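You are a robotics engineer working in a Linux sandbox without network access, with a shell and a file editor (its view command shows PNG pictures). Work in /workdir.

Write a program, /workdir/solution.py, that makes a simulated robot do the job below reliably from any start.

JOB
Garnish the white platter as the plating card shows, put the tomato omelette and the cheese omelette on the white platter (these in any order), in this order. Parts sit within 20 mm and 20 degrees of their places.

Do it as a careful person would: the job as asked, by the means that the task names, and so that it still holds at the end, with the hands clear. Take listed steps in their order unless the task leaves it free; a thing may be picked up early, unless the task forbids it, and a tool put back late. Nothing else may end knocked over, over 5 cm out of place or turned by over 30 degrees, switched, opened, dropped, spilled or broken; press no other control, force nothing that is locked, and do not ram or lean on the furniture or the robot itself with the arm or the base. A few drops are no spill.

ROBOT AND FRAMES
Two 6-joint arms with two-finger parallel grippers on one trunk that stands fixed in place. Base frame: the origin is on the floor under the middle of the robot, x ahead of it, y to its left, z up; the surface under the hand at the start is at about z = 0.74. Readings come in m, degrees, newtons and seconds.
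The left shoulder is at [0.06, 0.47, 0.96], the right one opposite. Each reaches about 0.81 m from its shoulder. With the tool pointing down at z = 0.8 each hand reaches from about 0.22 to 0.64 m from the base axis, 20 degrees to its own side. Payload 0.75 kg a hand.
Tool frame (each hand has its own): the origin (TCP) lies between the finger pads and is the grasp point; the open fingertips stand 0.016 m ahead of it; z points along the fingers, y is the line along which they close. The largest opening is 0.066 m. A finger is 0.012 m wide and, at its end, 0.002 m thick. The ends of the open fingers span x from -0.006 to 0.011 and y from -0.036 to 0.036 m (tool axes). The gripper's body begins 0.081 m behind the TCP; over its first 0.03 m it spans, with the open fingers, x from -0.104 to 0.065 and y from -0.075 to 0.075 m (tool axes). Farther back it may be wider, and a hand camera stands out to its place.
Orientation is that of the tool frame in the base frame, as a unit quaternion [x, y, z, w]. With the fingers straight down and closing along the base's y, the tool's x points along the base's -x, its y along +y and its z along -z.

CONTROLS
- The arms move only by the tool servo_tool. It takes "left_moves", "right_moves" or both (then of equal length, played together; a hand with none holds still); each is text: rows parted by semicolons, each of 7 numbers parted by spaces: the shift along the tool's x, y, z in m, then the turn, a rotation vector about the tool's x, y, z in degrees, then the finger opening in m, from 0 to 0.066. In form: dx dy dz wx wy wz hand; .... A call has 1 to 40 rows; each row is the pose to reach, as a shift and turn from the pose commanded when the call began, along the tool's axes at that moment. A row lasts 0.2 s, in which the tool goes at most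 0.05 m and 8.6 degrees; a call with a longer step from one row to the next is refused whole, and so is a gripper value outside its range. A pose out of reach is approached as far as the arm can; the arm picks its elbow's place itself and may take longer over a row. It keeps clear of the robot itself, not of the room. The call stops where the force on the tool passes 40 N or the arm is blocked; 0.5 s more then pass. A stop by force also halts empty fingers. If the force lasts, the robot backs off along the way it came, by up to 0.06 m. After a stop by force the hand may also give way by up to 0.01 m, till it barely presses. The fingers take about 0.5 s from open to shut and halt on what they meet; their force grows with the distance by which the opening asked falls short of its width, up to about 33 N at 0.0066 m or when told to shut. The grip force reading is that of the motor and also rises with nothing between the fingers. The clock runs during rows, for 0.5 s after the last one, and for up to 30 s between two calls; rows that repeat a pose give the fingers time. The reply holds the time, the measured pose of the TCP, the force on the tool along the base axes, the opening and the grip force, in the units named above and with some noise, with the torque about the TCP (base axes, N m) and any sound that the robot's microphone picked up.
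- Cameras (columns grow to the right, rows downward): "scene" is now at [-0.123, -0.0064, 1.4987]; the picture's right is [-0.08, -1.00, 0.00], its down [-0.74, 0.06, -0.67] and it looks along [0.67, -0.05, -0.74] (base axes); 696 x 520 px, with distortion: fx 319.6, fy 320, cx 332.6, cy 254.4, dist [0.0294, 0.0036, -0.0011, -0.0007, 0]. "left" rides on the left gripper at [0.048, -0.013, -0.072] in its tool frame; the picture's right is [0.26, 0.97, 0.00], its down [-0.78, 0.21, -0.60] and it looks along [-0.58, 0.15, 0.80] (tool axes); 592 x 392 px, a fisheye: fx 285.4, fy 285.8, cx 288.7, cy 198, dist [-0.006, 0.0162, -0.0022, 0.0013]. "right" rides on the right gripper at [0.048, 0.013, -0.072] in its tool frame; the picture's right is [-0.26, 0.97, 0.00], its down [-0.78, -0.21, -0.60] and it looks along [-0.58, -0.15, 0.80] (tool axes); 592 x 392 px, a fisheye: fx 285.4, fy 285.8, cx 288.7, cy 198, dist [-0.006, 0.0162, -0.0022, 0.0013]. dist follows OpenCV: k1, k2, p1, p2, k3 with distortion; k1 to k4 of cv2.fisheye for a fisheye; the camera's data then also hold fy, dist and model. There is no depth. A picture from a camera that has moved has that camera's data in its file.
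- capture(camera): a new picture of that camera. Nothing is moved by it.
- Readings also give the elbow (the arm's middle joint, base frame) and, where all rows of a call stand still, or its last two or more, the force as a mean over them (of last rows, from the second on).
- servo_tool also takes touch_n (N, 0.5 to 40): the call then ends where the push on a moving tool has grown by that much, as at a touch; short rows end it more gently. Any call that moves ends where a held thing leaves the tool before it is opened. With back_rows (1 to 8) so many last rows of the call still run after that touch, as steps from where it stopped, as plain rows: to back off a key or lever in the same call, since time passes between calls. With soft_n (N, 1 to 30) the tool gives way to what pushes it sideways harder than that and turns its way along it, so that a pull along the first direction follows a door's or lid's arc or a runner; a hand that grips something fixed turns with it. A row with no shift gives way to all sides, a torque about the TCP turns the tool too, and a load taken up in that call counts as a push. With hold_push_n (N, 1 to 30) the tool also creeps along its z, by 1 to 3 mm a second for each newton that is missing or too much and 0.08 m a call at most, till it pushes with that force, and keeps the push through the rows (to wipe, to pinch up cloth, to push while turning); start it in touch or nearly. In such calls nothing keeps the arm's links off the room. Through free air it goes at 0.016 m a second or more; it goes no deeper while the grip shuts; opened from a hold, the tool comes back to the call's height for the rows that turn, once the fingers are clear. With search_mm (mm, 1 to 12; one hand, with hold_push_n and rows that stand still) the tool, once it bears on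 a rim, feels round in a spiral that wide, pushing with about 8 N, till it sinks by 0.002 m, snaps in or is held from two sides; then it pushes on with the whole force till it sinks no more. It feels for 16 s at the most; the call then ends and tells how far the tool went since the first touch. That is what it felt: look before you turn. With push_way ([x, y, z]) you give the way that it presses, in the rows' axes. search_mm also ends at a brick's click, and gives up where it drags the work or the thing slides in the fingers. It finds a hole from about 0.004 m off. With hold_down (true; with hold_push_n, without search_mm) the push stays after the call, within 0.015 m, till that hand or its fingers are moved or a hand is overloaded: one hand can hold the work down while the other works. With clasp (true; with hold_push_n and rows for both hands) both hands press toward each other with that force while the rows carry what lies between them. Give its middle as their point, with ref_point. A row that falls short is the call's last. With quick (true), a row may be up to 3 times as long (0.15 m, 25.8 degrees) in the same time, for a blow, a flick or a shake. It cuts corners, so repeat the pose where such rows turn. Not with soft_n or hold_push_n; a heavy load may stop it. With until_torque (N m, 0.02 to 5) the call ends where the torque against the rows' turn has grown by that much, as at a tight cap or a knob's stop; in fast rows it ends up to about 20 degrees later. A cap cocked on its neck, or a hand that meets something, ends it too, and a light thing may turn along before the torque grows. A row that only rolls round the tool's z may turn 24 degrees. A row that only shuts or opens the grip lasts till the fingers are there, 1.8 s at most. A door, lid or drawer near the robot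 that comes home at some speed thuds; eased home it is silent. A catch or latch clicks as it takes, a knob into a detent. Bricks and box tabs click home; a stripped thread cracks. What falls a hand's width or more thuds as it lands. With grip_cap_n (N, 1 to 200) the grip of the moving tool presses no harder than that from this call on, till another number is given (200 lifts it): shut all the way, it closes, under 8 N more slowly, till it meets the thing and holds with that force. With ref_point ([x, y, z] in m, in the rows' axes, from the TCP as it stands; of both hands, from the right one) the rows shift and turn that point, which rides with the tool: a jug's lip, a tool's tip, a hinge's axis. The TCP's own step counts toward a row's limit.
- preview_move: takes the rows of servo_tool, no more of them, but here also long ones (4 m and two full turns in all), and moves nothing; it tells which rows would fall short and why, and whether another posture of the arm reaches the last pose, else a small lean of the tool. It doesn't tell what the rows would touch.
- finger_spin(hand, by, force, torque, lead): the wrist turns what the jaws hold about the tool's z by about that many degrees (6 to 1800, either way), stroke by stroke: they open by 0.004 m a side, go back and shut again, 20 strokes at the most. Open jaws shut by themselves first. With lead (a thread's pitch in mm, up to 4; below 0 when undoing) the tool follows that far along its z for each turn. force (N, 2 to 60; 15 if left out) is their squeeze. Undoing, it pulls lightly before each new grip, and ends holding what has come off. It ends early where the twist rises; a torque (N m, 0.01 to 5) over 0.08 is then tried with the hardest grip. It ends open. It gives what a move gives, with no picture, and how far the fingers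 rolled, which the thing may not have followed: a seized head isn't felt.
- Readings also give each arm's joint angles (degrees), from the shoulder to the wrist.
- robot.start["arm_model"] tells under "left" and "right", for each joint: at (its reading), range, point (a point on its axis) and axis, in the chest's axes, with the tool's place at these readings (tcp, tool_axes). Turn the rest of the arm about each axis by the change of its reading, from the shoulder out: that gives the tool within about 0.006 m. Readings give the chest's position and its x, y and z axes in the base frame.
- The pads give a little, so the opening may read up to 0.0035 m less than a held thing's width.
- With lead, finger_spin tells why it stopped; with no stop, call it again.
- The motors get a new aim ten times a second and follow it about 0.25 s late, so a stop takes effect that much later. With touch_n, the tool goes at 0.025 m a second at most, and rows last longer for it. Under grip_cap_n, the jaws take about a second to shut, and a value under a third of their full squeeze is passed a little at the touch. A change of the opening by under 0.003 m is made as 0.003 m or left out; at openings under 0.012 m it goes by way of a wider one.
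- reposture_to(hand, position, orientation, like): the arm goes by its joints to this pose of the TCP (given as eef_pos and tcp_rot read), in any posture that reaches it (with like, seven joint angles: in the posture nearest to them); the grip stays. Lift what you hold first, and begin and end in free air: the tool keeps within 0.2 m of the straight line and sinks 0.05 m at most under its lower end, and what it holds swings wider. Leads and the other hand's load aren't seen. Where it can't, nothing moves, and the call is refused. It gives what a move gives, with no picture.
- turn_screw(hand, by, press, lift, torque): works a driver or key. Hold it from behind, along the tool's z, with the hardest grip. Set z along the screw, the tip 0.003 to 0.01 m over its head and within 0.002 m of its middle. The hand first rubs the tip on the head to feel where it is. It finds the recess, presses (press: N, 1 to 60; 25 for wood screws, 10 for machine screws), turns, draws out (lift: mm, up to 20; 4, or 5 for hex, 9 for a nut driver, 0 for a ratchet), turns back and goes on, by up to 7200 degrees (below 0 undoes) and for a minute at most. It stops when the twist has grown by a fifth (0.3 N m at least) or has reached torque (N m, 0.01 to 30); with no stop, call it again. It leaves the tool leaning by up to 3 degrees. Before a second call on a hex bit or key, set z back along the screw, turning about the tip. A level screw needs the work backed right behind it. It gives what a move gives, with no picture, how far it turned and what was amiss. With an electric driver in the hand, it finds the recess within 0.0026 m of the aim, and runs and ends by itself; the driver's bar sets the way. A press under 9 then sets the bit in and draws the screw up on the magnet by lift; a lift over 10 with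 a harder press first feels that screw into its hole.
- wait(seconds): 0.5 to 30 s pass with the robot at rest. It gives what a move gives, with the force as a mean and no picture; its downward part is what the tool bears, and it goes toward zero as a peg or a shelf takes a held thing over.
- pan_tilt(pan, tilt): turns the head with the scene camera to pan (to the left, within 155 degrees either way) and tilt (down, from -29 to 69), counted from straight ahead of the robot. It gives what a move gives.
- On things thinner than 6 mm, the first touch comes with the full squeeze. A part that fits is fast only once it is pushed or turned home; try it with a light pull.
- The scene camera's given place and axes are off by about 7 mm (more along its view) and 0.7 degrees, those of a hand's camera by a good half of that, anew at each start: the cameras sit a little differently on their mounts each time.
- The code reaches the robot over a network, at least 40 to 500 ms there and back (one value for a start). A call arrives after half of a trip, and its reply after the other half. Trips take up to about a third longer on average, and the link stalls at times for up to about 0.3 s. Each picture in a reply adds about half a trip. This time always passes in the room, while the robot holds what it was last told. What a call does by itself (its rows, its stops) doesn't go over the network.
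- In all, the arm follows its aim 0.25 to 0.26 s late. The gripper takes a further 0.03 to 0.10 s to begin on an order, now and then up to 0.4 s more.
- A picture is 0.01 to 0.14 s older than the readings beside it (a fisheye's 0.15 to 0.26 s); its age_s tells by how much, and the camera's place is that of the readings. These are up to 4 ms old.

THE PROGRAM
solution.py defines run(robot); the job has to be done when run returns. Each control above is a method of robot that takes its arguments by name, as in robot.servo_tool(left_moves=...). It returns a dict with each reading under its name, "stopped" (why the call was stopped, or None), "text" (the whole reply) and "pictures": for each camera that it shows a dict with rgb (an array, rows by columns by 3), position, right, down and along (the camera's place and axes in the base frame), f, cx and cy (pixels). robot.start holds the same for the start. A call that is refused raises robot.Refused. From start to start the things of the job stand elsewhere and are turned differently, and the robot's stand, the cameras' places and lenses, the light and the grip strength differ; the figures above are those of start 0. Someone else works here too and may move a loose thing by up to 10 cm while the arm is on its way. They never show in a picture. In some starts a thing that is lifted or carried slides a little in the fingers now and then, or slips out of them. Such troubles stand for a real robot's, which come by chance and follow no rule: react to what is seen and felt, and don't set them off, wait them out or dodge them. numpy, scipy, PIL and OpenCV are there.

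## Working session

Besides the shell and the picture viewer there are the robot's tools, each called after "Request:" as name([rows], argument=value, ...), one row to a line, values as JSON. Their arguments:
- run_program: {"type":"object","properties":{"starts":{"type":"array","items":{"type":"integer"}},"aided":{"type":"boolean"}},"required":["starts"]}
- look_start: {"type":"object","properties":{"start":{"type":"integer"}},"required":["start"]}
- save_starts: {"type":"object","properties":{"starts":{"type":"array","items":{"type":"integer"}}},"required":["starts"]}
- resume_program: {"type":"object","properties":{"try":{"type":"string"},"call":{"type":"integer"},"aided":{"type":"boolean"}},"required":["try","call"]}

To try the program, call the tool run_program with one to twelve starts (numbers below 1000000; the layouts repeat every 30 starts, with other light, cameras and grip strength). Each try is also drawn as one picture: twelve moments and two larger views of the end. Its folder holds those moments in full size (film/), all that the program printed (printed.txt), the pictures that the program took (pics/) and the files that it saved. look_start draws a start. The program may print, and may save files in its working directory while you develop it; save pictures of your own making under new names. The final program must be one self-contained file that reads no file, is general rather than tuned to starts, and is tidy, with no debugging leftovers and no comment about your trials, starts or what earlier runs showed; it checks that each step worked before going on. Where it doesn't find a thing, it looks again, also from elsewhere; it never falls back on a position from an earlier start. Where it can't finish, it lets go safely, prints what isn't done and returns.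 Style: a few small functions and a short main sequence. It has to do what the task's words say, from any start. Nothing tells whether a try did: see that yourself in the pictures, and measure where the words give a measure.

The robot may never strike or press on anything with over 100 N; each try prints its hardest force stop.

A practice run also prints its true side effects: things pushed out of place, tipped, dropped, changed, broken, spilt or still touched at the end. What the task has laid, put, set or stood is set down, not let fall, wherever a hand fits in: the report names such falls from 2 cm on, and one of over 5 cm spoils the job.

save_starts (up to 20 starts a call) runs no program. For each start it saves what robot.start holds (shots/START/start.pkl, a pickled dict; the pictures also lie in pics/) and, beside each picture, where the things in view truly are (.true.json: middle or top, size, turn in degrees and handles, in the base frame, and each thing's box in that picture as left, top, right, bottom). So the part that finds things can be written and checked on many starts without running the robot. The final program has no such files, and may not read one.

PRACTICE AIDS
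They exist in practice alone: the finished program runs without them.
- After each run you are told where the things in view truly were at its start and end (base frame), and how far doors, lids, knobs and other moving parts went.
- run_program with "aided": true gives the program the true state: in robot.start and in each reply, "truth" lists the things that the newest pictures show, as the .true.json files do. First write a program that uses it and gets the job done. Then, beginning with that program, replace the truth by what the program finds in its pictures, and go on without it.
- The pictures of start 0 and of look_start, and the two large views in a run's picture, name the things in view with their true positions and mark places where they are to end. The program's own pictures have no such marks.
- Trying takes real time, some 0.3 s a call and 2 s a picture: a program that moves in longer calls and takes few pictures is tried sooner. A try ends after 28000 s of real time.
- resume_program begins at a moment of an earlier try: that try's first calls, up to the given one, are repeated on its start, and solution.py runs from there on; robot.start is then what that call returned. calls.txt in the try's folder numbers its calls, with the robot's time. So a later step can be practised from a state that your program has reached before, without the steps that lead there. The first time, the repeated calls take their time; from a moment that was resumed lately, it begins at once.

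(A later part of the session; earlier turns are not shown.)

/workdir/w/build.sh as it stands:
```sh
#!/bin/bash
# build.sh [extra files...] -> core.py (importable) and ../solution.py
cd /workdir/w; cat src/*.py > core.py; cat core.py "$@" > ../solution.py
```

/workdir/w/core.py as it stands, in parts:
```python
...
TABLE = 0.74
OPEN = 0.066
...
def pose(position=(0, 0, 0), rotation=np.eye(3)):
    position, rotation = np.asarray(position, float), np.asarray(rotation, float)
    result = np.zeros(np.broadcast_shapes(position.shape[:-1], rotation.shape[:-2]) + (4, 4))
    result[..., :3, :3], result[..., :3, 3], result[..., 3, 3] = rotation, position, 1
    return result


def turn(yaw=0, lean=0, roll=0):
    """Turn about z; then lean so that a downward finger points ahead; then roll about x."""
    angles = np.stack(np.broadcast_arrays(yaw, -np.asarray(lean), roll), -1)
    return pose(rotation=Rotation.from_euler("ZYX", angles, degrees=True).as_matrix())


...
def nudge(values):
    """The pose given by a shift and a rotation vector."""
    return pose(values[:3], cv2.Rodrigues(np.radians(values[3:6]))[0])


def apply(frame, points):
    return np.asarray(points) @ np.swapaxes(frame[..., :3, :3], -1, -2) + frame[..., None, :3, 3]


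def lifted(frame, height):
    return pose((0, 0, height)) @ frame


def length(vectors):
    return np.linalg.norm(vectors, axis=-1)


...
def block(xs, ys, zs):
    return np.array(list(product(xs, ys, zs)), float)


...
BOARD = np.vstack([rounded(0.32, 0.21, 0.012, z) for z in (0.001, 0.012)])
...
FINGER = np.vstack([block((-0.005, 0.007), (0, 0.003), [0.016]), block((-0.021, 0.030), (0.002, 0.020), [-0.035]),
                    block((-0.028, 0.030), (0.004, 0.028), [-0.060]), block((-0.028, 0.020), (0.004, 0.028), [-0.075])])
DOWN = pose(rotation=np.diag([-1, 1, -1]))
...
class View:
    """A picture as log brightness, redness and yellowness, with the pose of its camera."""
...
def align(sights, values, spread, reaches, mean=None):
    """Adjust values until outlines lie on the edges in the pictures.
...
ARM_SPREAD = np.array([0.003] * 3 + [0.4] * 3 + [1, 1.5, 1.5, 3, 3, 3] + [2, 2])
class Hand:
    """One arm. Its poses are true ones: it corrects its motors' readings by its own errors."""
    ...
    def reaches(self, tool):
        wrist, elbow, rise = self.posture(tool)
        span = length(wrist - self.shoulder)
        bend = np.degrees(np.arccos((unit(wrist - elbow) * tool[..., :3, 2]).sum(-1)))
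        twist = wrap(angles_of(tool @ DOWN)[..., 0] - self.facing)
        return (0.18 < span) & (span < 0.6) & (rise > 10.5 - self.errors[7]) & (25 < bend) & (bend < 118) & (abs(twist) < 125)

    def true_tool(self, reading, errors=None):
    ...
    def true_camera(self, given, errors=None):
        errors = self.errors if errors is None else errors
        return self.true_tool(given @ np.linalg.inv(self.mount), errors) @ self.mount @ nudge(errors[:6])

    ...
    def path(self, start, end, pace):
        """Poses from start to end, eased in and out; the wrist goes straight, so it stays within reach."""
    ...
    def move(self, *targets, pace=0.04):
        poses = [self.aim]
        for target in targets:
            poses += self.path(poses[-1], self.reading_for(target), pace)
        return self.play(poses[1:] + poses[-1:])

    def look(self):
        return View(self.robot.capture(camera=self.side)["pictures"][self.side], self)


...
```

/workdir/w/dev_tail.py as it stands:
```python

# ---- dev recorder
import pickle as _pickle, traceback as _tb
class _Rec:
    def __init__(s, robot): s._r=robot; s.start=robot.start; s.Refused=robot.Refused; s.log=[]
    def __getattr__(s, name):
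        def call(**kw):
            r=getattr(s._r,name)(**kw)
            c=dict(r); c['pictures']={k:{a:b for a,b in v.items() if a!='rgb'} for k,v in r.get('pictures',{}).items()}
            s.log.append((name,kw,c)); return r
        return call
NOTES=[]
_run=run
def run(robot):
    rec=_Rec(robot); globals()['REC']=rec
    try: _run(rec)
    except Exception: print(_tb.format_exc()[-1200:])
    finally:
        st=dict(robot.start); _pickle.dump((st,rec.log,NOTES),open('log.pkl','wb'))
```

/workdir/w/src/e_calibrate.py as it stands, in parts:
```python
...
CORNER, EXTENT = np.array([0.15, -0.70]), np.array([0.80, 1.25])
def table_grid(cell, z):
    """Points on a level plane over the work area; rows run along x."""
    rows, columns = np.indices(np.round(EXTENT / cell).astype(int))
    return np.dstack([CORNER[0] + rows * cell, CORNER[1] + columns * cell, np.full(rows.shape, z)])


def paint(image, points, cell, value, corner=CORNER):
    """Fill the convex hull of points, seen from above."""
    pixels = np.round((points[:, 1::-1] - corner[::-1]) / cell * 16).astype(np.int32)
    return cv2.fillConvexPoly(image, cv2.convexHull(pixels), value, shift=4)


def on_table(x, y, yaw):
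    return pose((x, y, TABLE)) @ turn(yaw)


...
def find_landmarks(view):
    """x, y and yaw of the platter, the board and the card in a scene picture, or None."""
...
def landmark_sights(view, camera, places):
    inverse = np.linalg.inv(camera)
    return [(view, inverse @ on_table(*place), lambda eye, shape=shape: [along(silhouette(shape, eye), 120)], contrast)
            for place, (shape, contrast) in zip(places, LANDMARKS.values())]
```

```bash
cd /workdir; cat > w/src/f_world.py <<'E'

# ---------------------------------------------------------------- obstacles and free paths

CELL = 0.002
MARGINS = (0.002, 0.006, 0.012)


def hand_points(opening):
    """Points on the lower side of the fingers, and of the rail, the cameras and the wrist."""
    share = np.array([0, 0.08, 0.16, 0.28, 0.45, 0.7, 1])[:, None, None]
    finger = (FINGER[:4] + share * (FINGER[4:8] - FINGER[:4])).reshape(-1, 3)
    finger = np.vstack([finger, (finger[0::4] + finger[3::4]) / 2, FINGER[8:]]) + [0, opening / 2, 0]
    body = [block((-0.035, 0, 0.03), np.linspace(-0.078, 0.078, 9), (-0.07, -0.1)),
            block((0.045, 0.066), (-0.025, 0, 0.025), (-0.069, -0.09)),
            block((-0.11, -0.085, -0.06), (-0.026, 0, 0.026), (-0.09, -0.135)),
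            block((-0.04, 0.04), (-0.04, 0.04), (-0.15, -0.23))]
    return np.vstack([finger, finger * [1, -1, 1]]), np.vstack(body)


class Relief:
    """Heights over the table, widened by each of the margins."""

    def __init__(self, world, without=None):
        grid = table_grid(CELL, TABLE)
        heights = np.full(grid.shape[:2], TABLE, np.float32)
        heights[grid[..., 0] < 0.19] = 0.85
        heights[(grid[..., 1] < -0.66) | (grid[..., 1] > 0.51)] = 1.3
        for frame, points in world.solids(without):
            points = apply(frame, points)
            heights = np.maximum(heights, paint(np.zeros_like(heights), points, CELL, points[:, 2].max()))
        for frame, profile in world.slopes():
            heights = np.maximum(heights, TABLE + profile(*np.moveaxis(apply(np.linalg.inv(frame), grid), -1, 0)[:2]))
        disks = [cv2.getStructuringElement(cv2.MORPH_ELLIPSE, (2 * round(margin / CELL) + 1,) * 2) for margin in MARGINS]
        self.maps = np.dstack([cv2.dilate(heights, disk) for disk in disks])

    def overlap(self, points):
        """For each margin, how far a set of points must rise to be clear."""
        cells = np.clip(np.round((points[..., :2] - CORNER) / CELL).astype(int), 0, np.array(self.maps.shape[:2]) - 1)
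        return (self.maps[cells[..., 0], cells[..., 1]] - points[..., 2:]).max(-2)


def platter_profile(x, y):
    beyond = np.stack([abs(x) - 0.08, abs(y) - 0.12], -1)
    edge = length(np.maximum(beyond, 0)) - 0.0455
    return np.where(edge < 0, np.interp(edge, [-0.02, -0.004], [0.006, 0.017]), 0)


def card_profile(x, y):
    return np.where((abs(y) < 0.213) & (x > -0.002), np.interp(x, [0, 0.15, 0.45], [0.004, 0.265, 0.3]), 0)


class World:
    """What is known of the table."""

    def __init__(self):
        self.places = np.zeros((3, 3))
        self.parts = []

    platter = property(lambda self: on_table(*self.places[0]))
    board = property(lambda self: on_table(*self.places[1]))
    card = property(lambda self: on_table(*self.places[2]))

    def solids(self, without=None):
        return [(self.board, BOARD)]

    def slopes(self):
        return [(self.platter, platter_profile), (self.card, card_profile)]


def rest_pose(hand):
    return pose((0.29, hand.shoulder[1] * 0.93, 1.0)) @ DOWN


def travel(hand, relief, target, load=None, gap=0.025):
    """Go to a pose: up as far as the way needs, across, and down."""
    points = np.vstack([*hand_points(hand.grip), *([] if load is None else [load])])
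    start = hand.true_tool(hand.aim)
    middle = hand.path(start, target, 0.05)
    middle = middle[len(middle) // 2]
    routes = []
    for back in (0, 0.08, 0.16):
        stops = [start, *([pose((-back, 0, 0)) @ middle] if back else []), target]
        way = np.array([start] + [step for a, b in zip(stops, stops[1:]) for step in hand.path(a, b, 0.02)])
        level = (way[:, 2, 3] + relief.overlap(apply(way, points))[:, -1]).max() + gap
        stops = [lifted(stop, max(level - stop[2, 3], 0)) for stop in stops]
        routes.append((level + back / 8 + (not hand.reaches(np.array(stops[1:])).all()), back, stops))
    stops = min(routes)[2]
    stops = stops[int(stops[0][2, 3] - start[2, 3] < 0.002):] + [target] * int(stops[-1][2, 3] - target[2, 3] > 0.001)
    return hand.move(*stops, pace=0.045 if load is None else 0.03)


def viewpoint(hand, relief, point, distance, yaw, lean):
    """The free pose nearest to the wanted yaw and lean that has the point in clear view; None if there is none."""
    options = block(np.arange(-120, 121, 10), np.arange(-20, 51, 5), (0, 0.04, 0.1))
    ahead = distance + options[:, 2]
    sight = np.c_[-0.25 * (ahead - 0.06), 0 * ahead, ahead]
    poses = pose(point) @ turn(yaw + options[:, 0], options[:, 1]) @ DOWN @ pose(-sight)
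    free = relief.overlap(apply(poses, np.vstack(hand_points(OPEN))))[:, -1] < -0.015
    cost = abs(options[:, 0]) / 2 + abs(options[:, 1] - lean) + 800 * options[:, 2] + np.where(free & hand.reaches(poses), 0, np.inf)
    return poses[cost.argmin()] if np.isfinite(cost.min()) else None


def look_at(hand, world, point, distance, yaw, lean):
    relief = Relief(world)
    target = viewpoint(hand, relief, point, distance, yaw, lean)
    if target is not None:
        travel(hand, relief, target)
    return hand.look()


def calibrate(world, hands, overview, views, reaches):
    """Fit the arms' errors, the scene camera and the landmarks to the outlines in all views."""
    count = len(ARM_SPREAD)
    spread = np.r_[[0.006] * 3, [0.6] * 3, [0.03, 0.03, 5] * 3, np.tile(ARM_SPREAD, 2)]
    mean = np.r_[np.zeros(6), world.places.ravel(), np.zeros(2 * count)]

    def cameras(values):
        errors = dict(zip(hands, values[15:].reshape(2, count)))
        return [overview.given @ nudge(values[:6])] + [view.hand.true_camera(view.given, errors[view.hand]) for view in views]

    def sights(values):
        return [sight for view, camera in zip([overview, *views], cameras(values))
                for sight in landmark_sights(view, camera, values[6:15].reshape(3, 3))]

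    values = align(sights, np.r_[world.scene_errors, world.places.ravel(), hands[0].errors, hands[1].errors], spread, reaches, mean)
    for view, camera in zip([overview, *views], cameras(values)):
        view.frame = camera
    world.scene_errors, world.places = values[:6], values[6:15].reshape(3, 3)
    hands[0].errors, hands[1].errors = values[15:].reshape(2, count)

E
cat > w/e4.py <<'E'
def run(robot):
    import time
    right, left = hands = Hand(robot,'right'), Hand(robot,'left')
    for h in hands: h.move(rest_pose(h))
    robot.pan_tilt(pan=-10,tilt=52)
    ov=View(robot.capture(camera='scene')['pictures']['scene'])
    world=World(); world.places=find_landmarks(ov); world.scene_errors=np.zeros(6)
    T={}
    for x in robot.start['truth']:
        if 'centre' in x: T[(x['name'],tuple(x['centre']))]=x
    ox=[x for x in T.values() if x['name']=='cheese omelette'][0]['centre'][0]-0.455
    iron=on_table(0.455+ox,0.245,0)
    world.solids=lambda without=None:[(world.board,BOARD),(iron,block((-.16,.08),(-.115,.115),[.065])),(iron,block((.065,.17),(-.115,.115),[.29]))]
    P,B=world.platter,world.board
    views=[]
    for h,f,pt,d,yaw,lean in [(right,B,(-.05,0),.2,0,0),(right,B,(0,-.03),.17,75,0),(right,B,(.0,-.05),.17,-65,0),(right,B,(.2,-.04),.16,0,15),(right,B,(.17,.14),.15,35,25),(right,P,(0,0),.19,20,-10),(right,P,(.02,.03),.14,55,35),
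            (left,P,(0,.03),.2,-30,15),(left,P,(-.02,.03),.17,-90,10),(left,P,(.02,.06),.13,-55,35),(left,P,(0,.1),.18,10,0),(left,iron,(0,0),.15,-10,10)]:
        if h is left and len(views)==7: travel(right,Relief(world),rest_pose(right))
        views.append(look_at(h,world,apply(f,[[*pt,0]])[0],d,yaw,lean))
        if len(views) in (1,8): calibrate(world,hands,ov,views[:1]+views[7:],(40,25,12,6))
    t=time.time(); calibrate(world,hands,ov,views,(16,10,6,4,3))
    print(np.round(right.errors,3),np.round(left.errors,3),world.places.round(3).tolist(),'%.1f'%(time.time()-t))
    travel(left,Relief(world),rest_pose(left))
    for x in T.values():
        if x['name'].split()[-1] in('slice','mushroom','triangle','pot','tuft'):
            c=np.array(x['centre']); az=np.degrees(np.arctan2(c[1]+.47,c[0]-.06))
            for dy in ((-30,30) if x['tilt']>5 or x['name'][:2] in('to','gr') and x['name'][-1]!='e' or 'toast' in x['name'] else (0,)):
                look_at(right,world,c,0.065,az+dy,10); NOTES.append((len(REC.log)-1,x))
E
cd w; ./build.sh e4.py dev_tail.py
```

```text
(no output)
```

Request:
run_program(starts=[104,121], aided=true)

```text
start 104: the program ran to its end; ended at 107 s after 62 calls; force stops 0; side effects: none; picture: runs/007_start104/film.png
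truly, at the start (base frame, m): white platter middle [0.419, -0.062, 0.748], turned -91.0 degrees; tomato slice middle [0.742, -0.365, 0.746], turned -51.0 degrees; tomato slice middle [0.317, -0.542, 0.746], turned 128.0 degrees; tomato slice middle [0.272, -0.299, 0.746], turned 0.0 degrees; tomato slice middle [0.302, -0.367, 0.758], turned 163.0 degrees; grilled mushroom middle [0.41, -0.33, 0.762], turned -27.0 degrees; grilled mushroom middle [0.532, -0.523, 0.75], turned -71.0 degrees; grilled mushroom middle [0.455, -0.523, 0.75], turned -97.0 degrees; toast triangle middle [0.382, -0.411, 0.759], turned -93.0 degrees; toast triangle middle [0.585, -0.279, 0.759], turned -91.0 degrees; blue relish pot middle [0.487, -0.439, 0.765], turned -159.0 degrees; parsley tuft middle [0.389, -0.514, 0.751], turned -139.0 degrees; tomato omelette middle [0.455, 0.297, 0.787]; white platter top [0.419, -0.062, 0.746], turned -91.0 degrees; cheese omelette middle [0.455, 0.193, 0.788]; green garnish board middle [0.455, -0.375, 0.746], turned -90.0 degrees
truly, at the end (base frame, m): white platter middle [0.419, -0.062, 0.748], turned -91.0 degrees; tomato slice middle [0.742, -0.365, 0.746], turned -51.0 degrees; tomato slice middle [0.317, -0.542, 0.746], turned 128.0 degrees; tomato slice middle [0.272, -0.299, 0.746], turned 0.0 degrees; tomato slice middle [0.302, -0.367, 0.758], turned 163.0 degrees; grilled mushroom middle [0.41, -0.33, 0.762], turned -27.0 degrees; grilled mushroom middle [0.532, -0.523, 0.75], turned -71.0 degrees; grilled mushroom middle [0.455, -0.523, 0.75], turned -97.0 degrees; toast triangle middle [0.382, -0.411, 0.759], turned -93.0 degrees; toast triangle middle [0.585, -0.279, 0.759], turned -91.0 degrees; blue relish pot middle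 [0.487, -0.439, 0.765], turned -159.0 degrees; parsley tuft middle [0.389, -0.514, 0.751], turned -139.0 degrees; tomato omelette middle [0.455, 0.297, 0.787]; white platter top [0.419, -0.062, 0.746], turned -91.0 degrees; cheese omelette middle [0.455, 0.193, 0.788]; green garnish board middle [0.455, -0.375, 0.746], turned -90.0 degrees
[-1.000e-03 -0.000e+00 -1.000e-03  3.580e-01  5.600e-02  9.400e-02
  1.020e-01  3.170e-01 -5.560e-01 -2.468e+00  4.900e-01  1.357e+00
  8.600e-01 -1.157e+00] [-1.000e-03 -0.000e+00 -0.000e+00  1.400e-02 -5.200e-02 -6.400e-02
 -2.420e-01 -2.630e-01 -2.540e-01 -4.398e+00 -1.192e+00 -1.914e+00
  8.200e-02  1.900e-02] [[0.423, -0.068, -1.37], [0.456, -0.381, -0.302], [0.648, -0.108, -0.519]] 1.7

start 121: the program ran to its end; ended at 102 s after 64 calls; force stops 0; side effects: none; picture: runs/007_start121/film.png
truly, at the start (base frame, m): white platter middle [0.407, -0.017, 0.748], turned -94.0 degrees; tomato slice middle [0.33, -0.305, 0.758], turned -90.0 degrees; tomato slice middle [0.62, -0.516, 0.746], turned -179.0 degrees; tomato slice middle [0.29, -0.409, 0.756], turned 26.0 degrees; tomato slice middle [0.777, -0.362, 0.746], turned -126.0 degrees; grilled mushroom middle [0.304, -0.503, 0.75], turned -84.0 degrees; grilled mushroom middle [0.399, -0.238, 0.75], turned -33.0 degrees; grilled mushroom middle [0.362, -0.499, 0.75], turned -87.0 degrees; toast triangle middle [0.514, -0.533, 0.747], turned 137.0 degrees; toast triangle middle [0.582, -0.288, 0.759], turned -110.0 degrees; blue relish pot middle [0.471, -0.308, 0.765], turned -163.0 degrees; parsley tuft middle [0.4, -0.316, 0.763], turned 71.0 degrees; tomato omelette middle [0.455, 0.296, 0.787]; white platter top [0.407, -0.017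, 0.746], turned -94.0 degrees; cheese omelette middle [0.455, 0.193, 0.788]; omelette iron lid middle [0.559, 0.245, 0.876], turned to 104.0 degrees (shut 0.0, open 104.0)
truly, at the end (base frame, m): white platter middle [0.407, -0.017, 0.748], turned -94.0 degrees; tomato slice middle [0.33, -0.305, 0.758], turned -90.0 degrees; tomato slice middle [0.62, -0.516, 0.746], turned -179.0 degrees; tomato slice middle [0.29, -0.409, 0.756], turned 26.0 degrees; tomato slice middle [0.777, -0.362, 0.746], turned -126.0 degrees; grilled mushroom middle [0.304, -0.503, 0.75], turned -84.0 degrees; grilled mushroom middle [0.399, -0.238, 0.75], turned -33.0 degrees; grilled mushroom middle [0.362, -0.499, 0.75], turned -87.0 degrees; toast triangle middle [0.514, -0.533, 0.747], turned 137.0 degrees; toast triangle middle [0.582, -0.288, 0.759], turned -110.0 degrees; blue relish pot middle [0.471, -0.308, 0.765], turned -163.0 degrees; parsley tuft middle [0.4, -0.316, 0.763], turned 71.0 degrees; tomato omelette middle [0.455, 0.296, 0.787]; white platter top [0.407, -0.017, 0.746], turned -94.0 degrees; cheese omelette middle [0.455, 0.193, 0.788]; green garnish board middle [0.455, -0.375, 0.746], turned -90.0 degrees
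truly, parts that move: omelette iron lid turns from 0 (shut) to 104 (open) degrees: 104 at the start, 104 to 104 on the way, 104 at the end
[-3.000e-03  2.000e-03 -4.000e-03 -1.570e-01  2.350e-01  3.350e-01
  5.930e-01 -7.950e-01  4.890e-01  2.079e+00 -2.284e+00  4.732e+00
  1.129e+00  2.370e-01] [ 0.000e+00 -0.000e+00  0.000e+00 -2.000e-03  3.600e-02  4.900e-02
 -2.500e-02  2.840e-01  3.410e-01  2.182e+00  1.063e+00  1.212e+00
 -8.900e-02 -1.300e-02] [[0.405, -0.008, -3.359], [0.459, -0.366, 1.069], [0.647, -0.069, 0.22]] 1.7
```

```bash
cd /workdir/w; ls -la . src; cat build.sh; for f in src/a_geometry.py src/b_things.py src/c_view.py; do echo "=== $f"; cat $f; done
```

```text
.:
total 9112
drwxr-xr-x 3 agent agent    4096 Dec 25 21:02 .
drwxr-xr-x 7 agent agent    4096 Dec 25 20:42 ..
-rwxr-xr-x 1 agent agent     156 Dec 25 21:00 build.sh
-rw-r--r-- 1 agent agent    1045 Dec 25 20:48 c1.py
-rw-r--r-- 1 agent agent    1656 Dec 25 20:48 c2.py
-rw-r--r-- 1 agent agent 1790325 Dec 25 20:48 c24.png
-rw-r--r-- 1 agent agent    2851 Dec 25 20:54 c3.py
-rw-r--r-- 1 agent agent 1902102 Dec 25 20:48 c4.png
-rw-r--r-- 1 agent agent     528 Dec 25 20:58 c4.py
-rw-r--r-- 1 agent agent    3976 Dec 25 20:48 calib.py
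-rw-r--r-- 1 agent agent    1396 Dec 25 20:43 cam.py
-rw-r--r-- 1 agent agent  963712 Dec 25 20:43 card_pin.png
-rw-r--r-- 1 agent agent  745212 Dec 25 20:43 card_rect.png
-rw-r--r-- 1 agent agent   23743 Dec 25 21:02 core.py
-rw-r--r-- 1 agent agent     698 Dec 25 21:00 dev_tail.py
-rw-r--r-- 1 agent agent     600 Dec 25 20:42 e1.py
-rw-r--r-- 1 agent agent    1728 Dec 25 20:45 e2.py
-rw-r--r-- 1 agent agent    1297 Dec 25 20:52 e3.py
-rw-r--r-- 1 agent agent    2018 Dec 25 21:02 e4.py
-rw-r--r-- 1 agent agent     604 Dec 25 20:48 kin.py
-rw-r--r-- 1 agent agent    1751 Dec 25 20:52 lib0.py
-rw-r--r-- 1 agent agent  797082 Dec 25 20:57 m0.png
-rw-r--r-- 1 agent agent 3012217 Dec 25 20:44 m1.png
-rw-r--r-- 1 agent agent     314 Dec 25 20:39 montage.py
-rw-r--r-- 1 agent agent     533 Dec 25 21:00 runlog.py
drwxr-xr-x 2 agent agent    4096 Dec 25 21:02 src
-rw-r--r-- 1 agent agent     632 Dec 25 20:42 truth.py

src:
total 44
drwxr-xr-x 2 agent agent 4096 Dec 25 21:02 .
drwxr-xr-x 3 agent agent 4096 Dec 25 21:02 ..
-rw-r--r-- 1 agent agent 2723 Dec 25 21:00 a_geometry.py
-rw-r--r-- 1 agent agent  647 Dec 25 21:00 b_things.py
-rw-r--r-- 1 agent agent 6134 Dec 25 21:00 c_view.py
-rw-r--r-- 1 agent agent 5494 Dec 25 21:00 d_hand.py
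-rw-r--r-- 1 agent agent 2548 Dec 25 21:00 e_calibrate.py
-rw-r--r-- 1 agent agent 6197 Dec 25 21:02 f_world.py
#!/bin/bash
# build.sh [extra files...] -> core.py (importable) and ../solution.py
cd /workdir/w; cat src/*.py > core.py; cat core.py "$@" > ../solution.py
=== src/a_geometry.py
"""Garnish the white platter as the plating card shows, then put both omelettes in its middle.

Poses are 4x4 matrices in the base frame; lengths are in metres and angles in degrees.
"""
from dataclasses import dataclass
from itertools import product

import cv2
import numpy as np
from scipy.ndimage import map_coordinates
from scipy.spatial.transform import Rotation

TABLE = 0.74
OPEN = 0.066


class Trouble(Exception):
    """A step that cannot be finished."""


# ---------------------------------------------------------------- geometry

def pose(position=(0, 0, 0), rotation=np.eye(3)):
    position, rotation = np.asarray(position, float), np.asarray(rotation, float)
    result = np.zeros(np.broadcast_shapes(position.shape[:-1], rotation.shape[:-2]) + (4, 4))
    result[..., :3, :3], result[..., :3, 3], result[..., 3, 3] = rotation, position, 1
    return result


def turn(yaw=0, lean=0, roll=0):
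    """Turn about z; then lean so that a downward finger points ahead; then roll about x."""
    angles = np.stack(np.broadcast_arrays(yaw, -np.asarray(lean), roll), -1)
    return pose(rotation=Rotation.from_euler("ZYX", angles, degrees=True).as_matrix())


def angles_of(frame):
    return Rotation.from_matrix(frame[..., :3, :3]).as_euler("ZYX", degrees=True) * [1, -1, 1]


def nudge(values):
    """The pose given by a shift and a rotation vector."""
    return pose(values[:3], cv2.Rodrigues(np.radians(values[3:6]))[0])


def apply(frame, points):
    return np.asarray(points) @ np.swapaxes(frame[..., :3, :3], -1, -2) + frame[..., None, :3, 3]


def lifted(frame, height):
    return pose((0, 0, height)) @ frame


def length(vectors):
    return np.linalg.norm(vectors, axis=-1)


def unit(vectors):
    return vectors / (length(vectors)[..., None] + 1e-12)


def wrap(angle, period=360):
    return (angle + period / 2) % period - period / 2


def ring(radius, z, count=24):
    angle = np.linspace(0, 2 * np.pi, count, endpoint=False)
    return np.c_[radius * np.cos(angle), radius * np.sin(angle), np.full(count, z)]


def rounded(size_x, size_y, radius, z):
    arc = ring(radius, z, 32)
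    return np.concatenate([arc[np.arange(8 * k, 8 * k + 9) % 32] + [x * (size_x / 2 - radius), y * (size_y / 2 - radius), 0]
                           for k, (x, y) in enumerate([(1, 1), (-1, 1), (-1, -1), (1, -1)])])


def block(xs, ys, zs):
    return np.array(list(product(xs, ys, zs)), float)


def along(loop, count):
    """Evenly spaced points on a closed polygon."""
    loop = np.vstack([loop, loop[:1]])
    way = np.r_[0, np.cumsum(length(np.diff(loop, axis=0)))]
    steps = (np.arange(count) + 0.5) * way[-1] / count
    return np.stack([np.interp(steps, way, column) for column in loop.T], 1)

=== src/b_things.py

# ---------------------------------------------------------------- shapes

PLATTER = rounded(0.251, 0.331, 0.045, 0.0165)
BOARD = np.vstack([rounded(0.32, 0.21, 0.012, z) for z in (0.001, 0.012)])
CARD = np.array([[0, 0.21, 0.002], [0, -0.21, 0.002], [0.147, -0.21, 0.262], [0.147, 0.21, 0.262]])

# A finger, with y counted outward from the fingertip's inner face.
FINGER = np.vstack([block((-0.005, 0.007), (0, 0.003), [0.016]), block((-0.021, 0.030), (0.002, 0.020), [-0.035]),
                    block((-0.028, 0.030), (0.004, 0.028), [-0.060]), block((-0.028, 0.020), (0.004, 0.028), [-0.075])])
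DOWN = pose(rotation=np.diag([-1, 1, -1]))

=== src/c_view.py

# ---------------------------------------------------------------- pictures

def camera_pose(picture):
    axes = np.column_stack([picture["right"], picture["down"], picture["along"]])
    return pose(picture["position"], Rotation.from_matrix(axes).as_matrix())


def sample(image, pixels, outside=0):
    """The image's values at an array of pixel positions."""
    flat = np.asarray(pixels, np.float32).reshape(-1, 2)
    padded = np.resize(flat, (len(flat) // 1000 + 1, 1000, 2))
    values = cv2.remap(image, padded, None, cv2.INTER_LINEAR, borderValue=(outside,) * 4)
    return values.reshape(-1, *image.shape[2:])[:len(flat)].reshape(pixels.shape[:-1] + image.shape[2:])


class View:
    """A picture as log brightness, redness and yellowness, with the pose of its camera."""

    def __init__(self, picture, hand=None):
        self.lens, self.hand, self.given = picture, hand, camera_pose(picture)
        self.frame = hand.true_camera(self.given) if hand else self.given
        red, green, blue = cv2.split(np.log(cv2.GaussianBlur(picture["rgb"].astype(np.float32), (0, 0), 0.8) + 10))
        self.colour = cv2.merge([(red + green + blue) / 3, red - green, green - blue])
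        self.clear = np.ones(red.shape, np.float32)
        if hand:
            self.hide_fingers()

    def hide_fingers(self):
        self.clear[:] = 0
        cv2.circle(self.clear, (int(self.lens["cx"]), int(self.lens["cy"])), 285, 1, -1)
        for side in (-1, 1):
            finger = (FINGER + [0, self.hand.opening / 2, 0]) * [1, side, 1]
            edges = np.linspace(finger[:, None], finger[None], 6).reshape(-1, 3)
            pixels = self.pixels(apply(np.linalg.inv(self.hand.mount @ nudge(self.hand.errors[:6])), edges))
            cv2.fillConvexPoly(self.clear, cv2.convexHull(pixels.astype(np.int32)), 0)
        self.clear = cv2.erode(self.clear, np.ones((11, 11)))

    def pixels(self, points):
        """Project points given in the camera's frame."""
        lens, k = self.lens, self.lens["dist"]
        x, y, z = np.moveaxis(points, -1, 0)
        if lens["model"] == "fisheye":
            radius = np.hypot(x, y) + 1e-12
            angle = np.minimum(np.arctan2(radius, z), 1.4)
            scale = angle * np.polyval([*k[::-1], 1], angle ** 2) / radius
            x, y = x * scale, y * scale
        else:
            x, y = x / np.maximum(z, 1e-3), y / np.maximum(z, 1e-3)
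            square = x * x + y * y
            scale = np.polyval([k[4], k[1], k[0], 1], square) + 2 * k[2] * y + 2 * k[3] * x
            x, y = x * scale + k[3] * square, y * scale + k[2] * square
        return np.stack([x * lens["f"] + lens["cx"], y * lens["fy"] + lens["cy"]], -1)

    def project(self, points):
        return self.pixels(apply(np.linalg.inv(self.frame), points))

    def look_up(self, pixels):
        """The colours at these pixels, and whether each is in clear view."""
        return sample(self.colour, pixels), sample(self.clear, pixels) > 0.99


def silhouette(shape, eye):
    """The corners of a convex shape's outline, clockwise as seen from the eye."""
    rays = shape - eye
    ahead = unit(unit(rays).mean(0))
    across = unit(np.cross(ahead, [0.6, 0.8, 0]))
    flat = rays @ np.c_[across, np.cross(ahead, across)] / np.maximum(rays @ ahead, 1e-3)[:, None]
    return shape[cv2.convexHull(flat.astype(np.float32), returnPoints=False)[:, 0]]


def outward(pixels):
    tangent = unit(np.roll(pixels, -1, -2) - np.roll(pixels, 1, -2))
    return np.stack([tangent[..., 1], -tangent[..., 0]], -1)


def find_edges(view, pixels, normals, reach, contrast=None):
    """The strongest edge across each outline point, and how far it can be trusted.

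    With a contrast (colour weights), only an outward drop of that colour counts."""
    steps = np.arange(-reach - 1, reach + 1.1, 0.5)
    colours, clear = view.look_up(pixels[:, None] + steps[:, None] * normals[:, None])
    drop = colours[:, :-4] - colours[:, 4:]
    strength = length(drop * [1, 2, 2]) if contrast is None else drop @ contrast
    strength = strength * (clear[:, :-4] & clear[:, 4:])
    best = (strength * (1 - 0.5 * (steps[2:-2] / reach) ** 2))[:, 1:-1].argmax(1) + 1
    before, peak, after = np.take_along_axis(strength, best[:, None] + [-1, 0, 1], 1).T
    fine = np.clip((after - before) / (2 * (2 * peak - before - after) + 1e-6), -1, 1)
    trust = np.clip(peak / 0.1 - 0.3, 0, 1) * (before > 0) * (after > 0) * (peak >= np.maximum(before, after))
    return pixels + (steps[best + 2] + fine / 2)[:, None] * normals, trust


def align(sights, values, spread, reaches, mean=None):
    """Adjust values until outlines lie on the edges in the pictures.

    sights(values) lists (view, pose of a thing in that camera's frame, outline, contrast), where
    outline(eye) gives closed loops of points; spread tells how far values may stray from their mean."""
    mean = values if mean is None else mean
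    for reach in reaches:
        matches = []
        for view, frame, outline, contrast in sights(values):
            loops = outline(np.linalg.inv(frame)[:3, 3])
            points, normals = np.vstack(loops), np.vstack([outward(view.pixels(apply(frame, loop))) for loop in loops])
            matches.append((points, normals, *find_edges(view, view.pixels(apply(frame, points)), normals, reach, contrast)))

        def misfit(trial):
            return np.concatenate([((view.pixels(apply(frame, points)) - edges) * normals).sum(1)
                                   for (view, frame, *_), (points, normals, edges, _) in zip(sights(trial), matches)])

        now, trust = misfit(values), np.concatenate([match[3] for match in matches])
        slopes = np.stack([(misfit(values + 1e-3 * step) - now) / 1e-3 for step in np.diag(spread)], 1)
        step = np.zeros(len(values))
        for width in np.geomspace(reach, reach / 5, 6):
            weighted = slopes.T * trust / (1 + ((now + slopes @ step) / width) ** 2) ** 2 / (reach / 2) ** 2
            step = -np.linalg.solve(weighted @ slopes + np.eye(len(values)), weighted @ now + (values - mean) / spread)
        values = values + step * spread
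    return values
```

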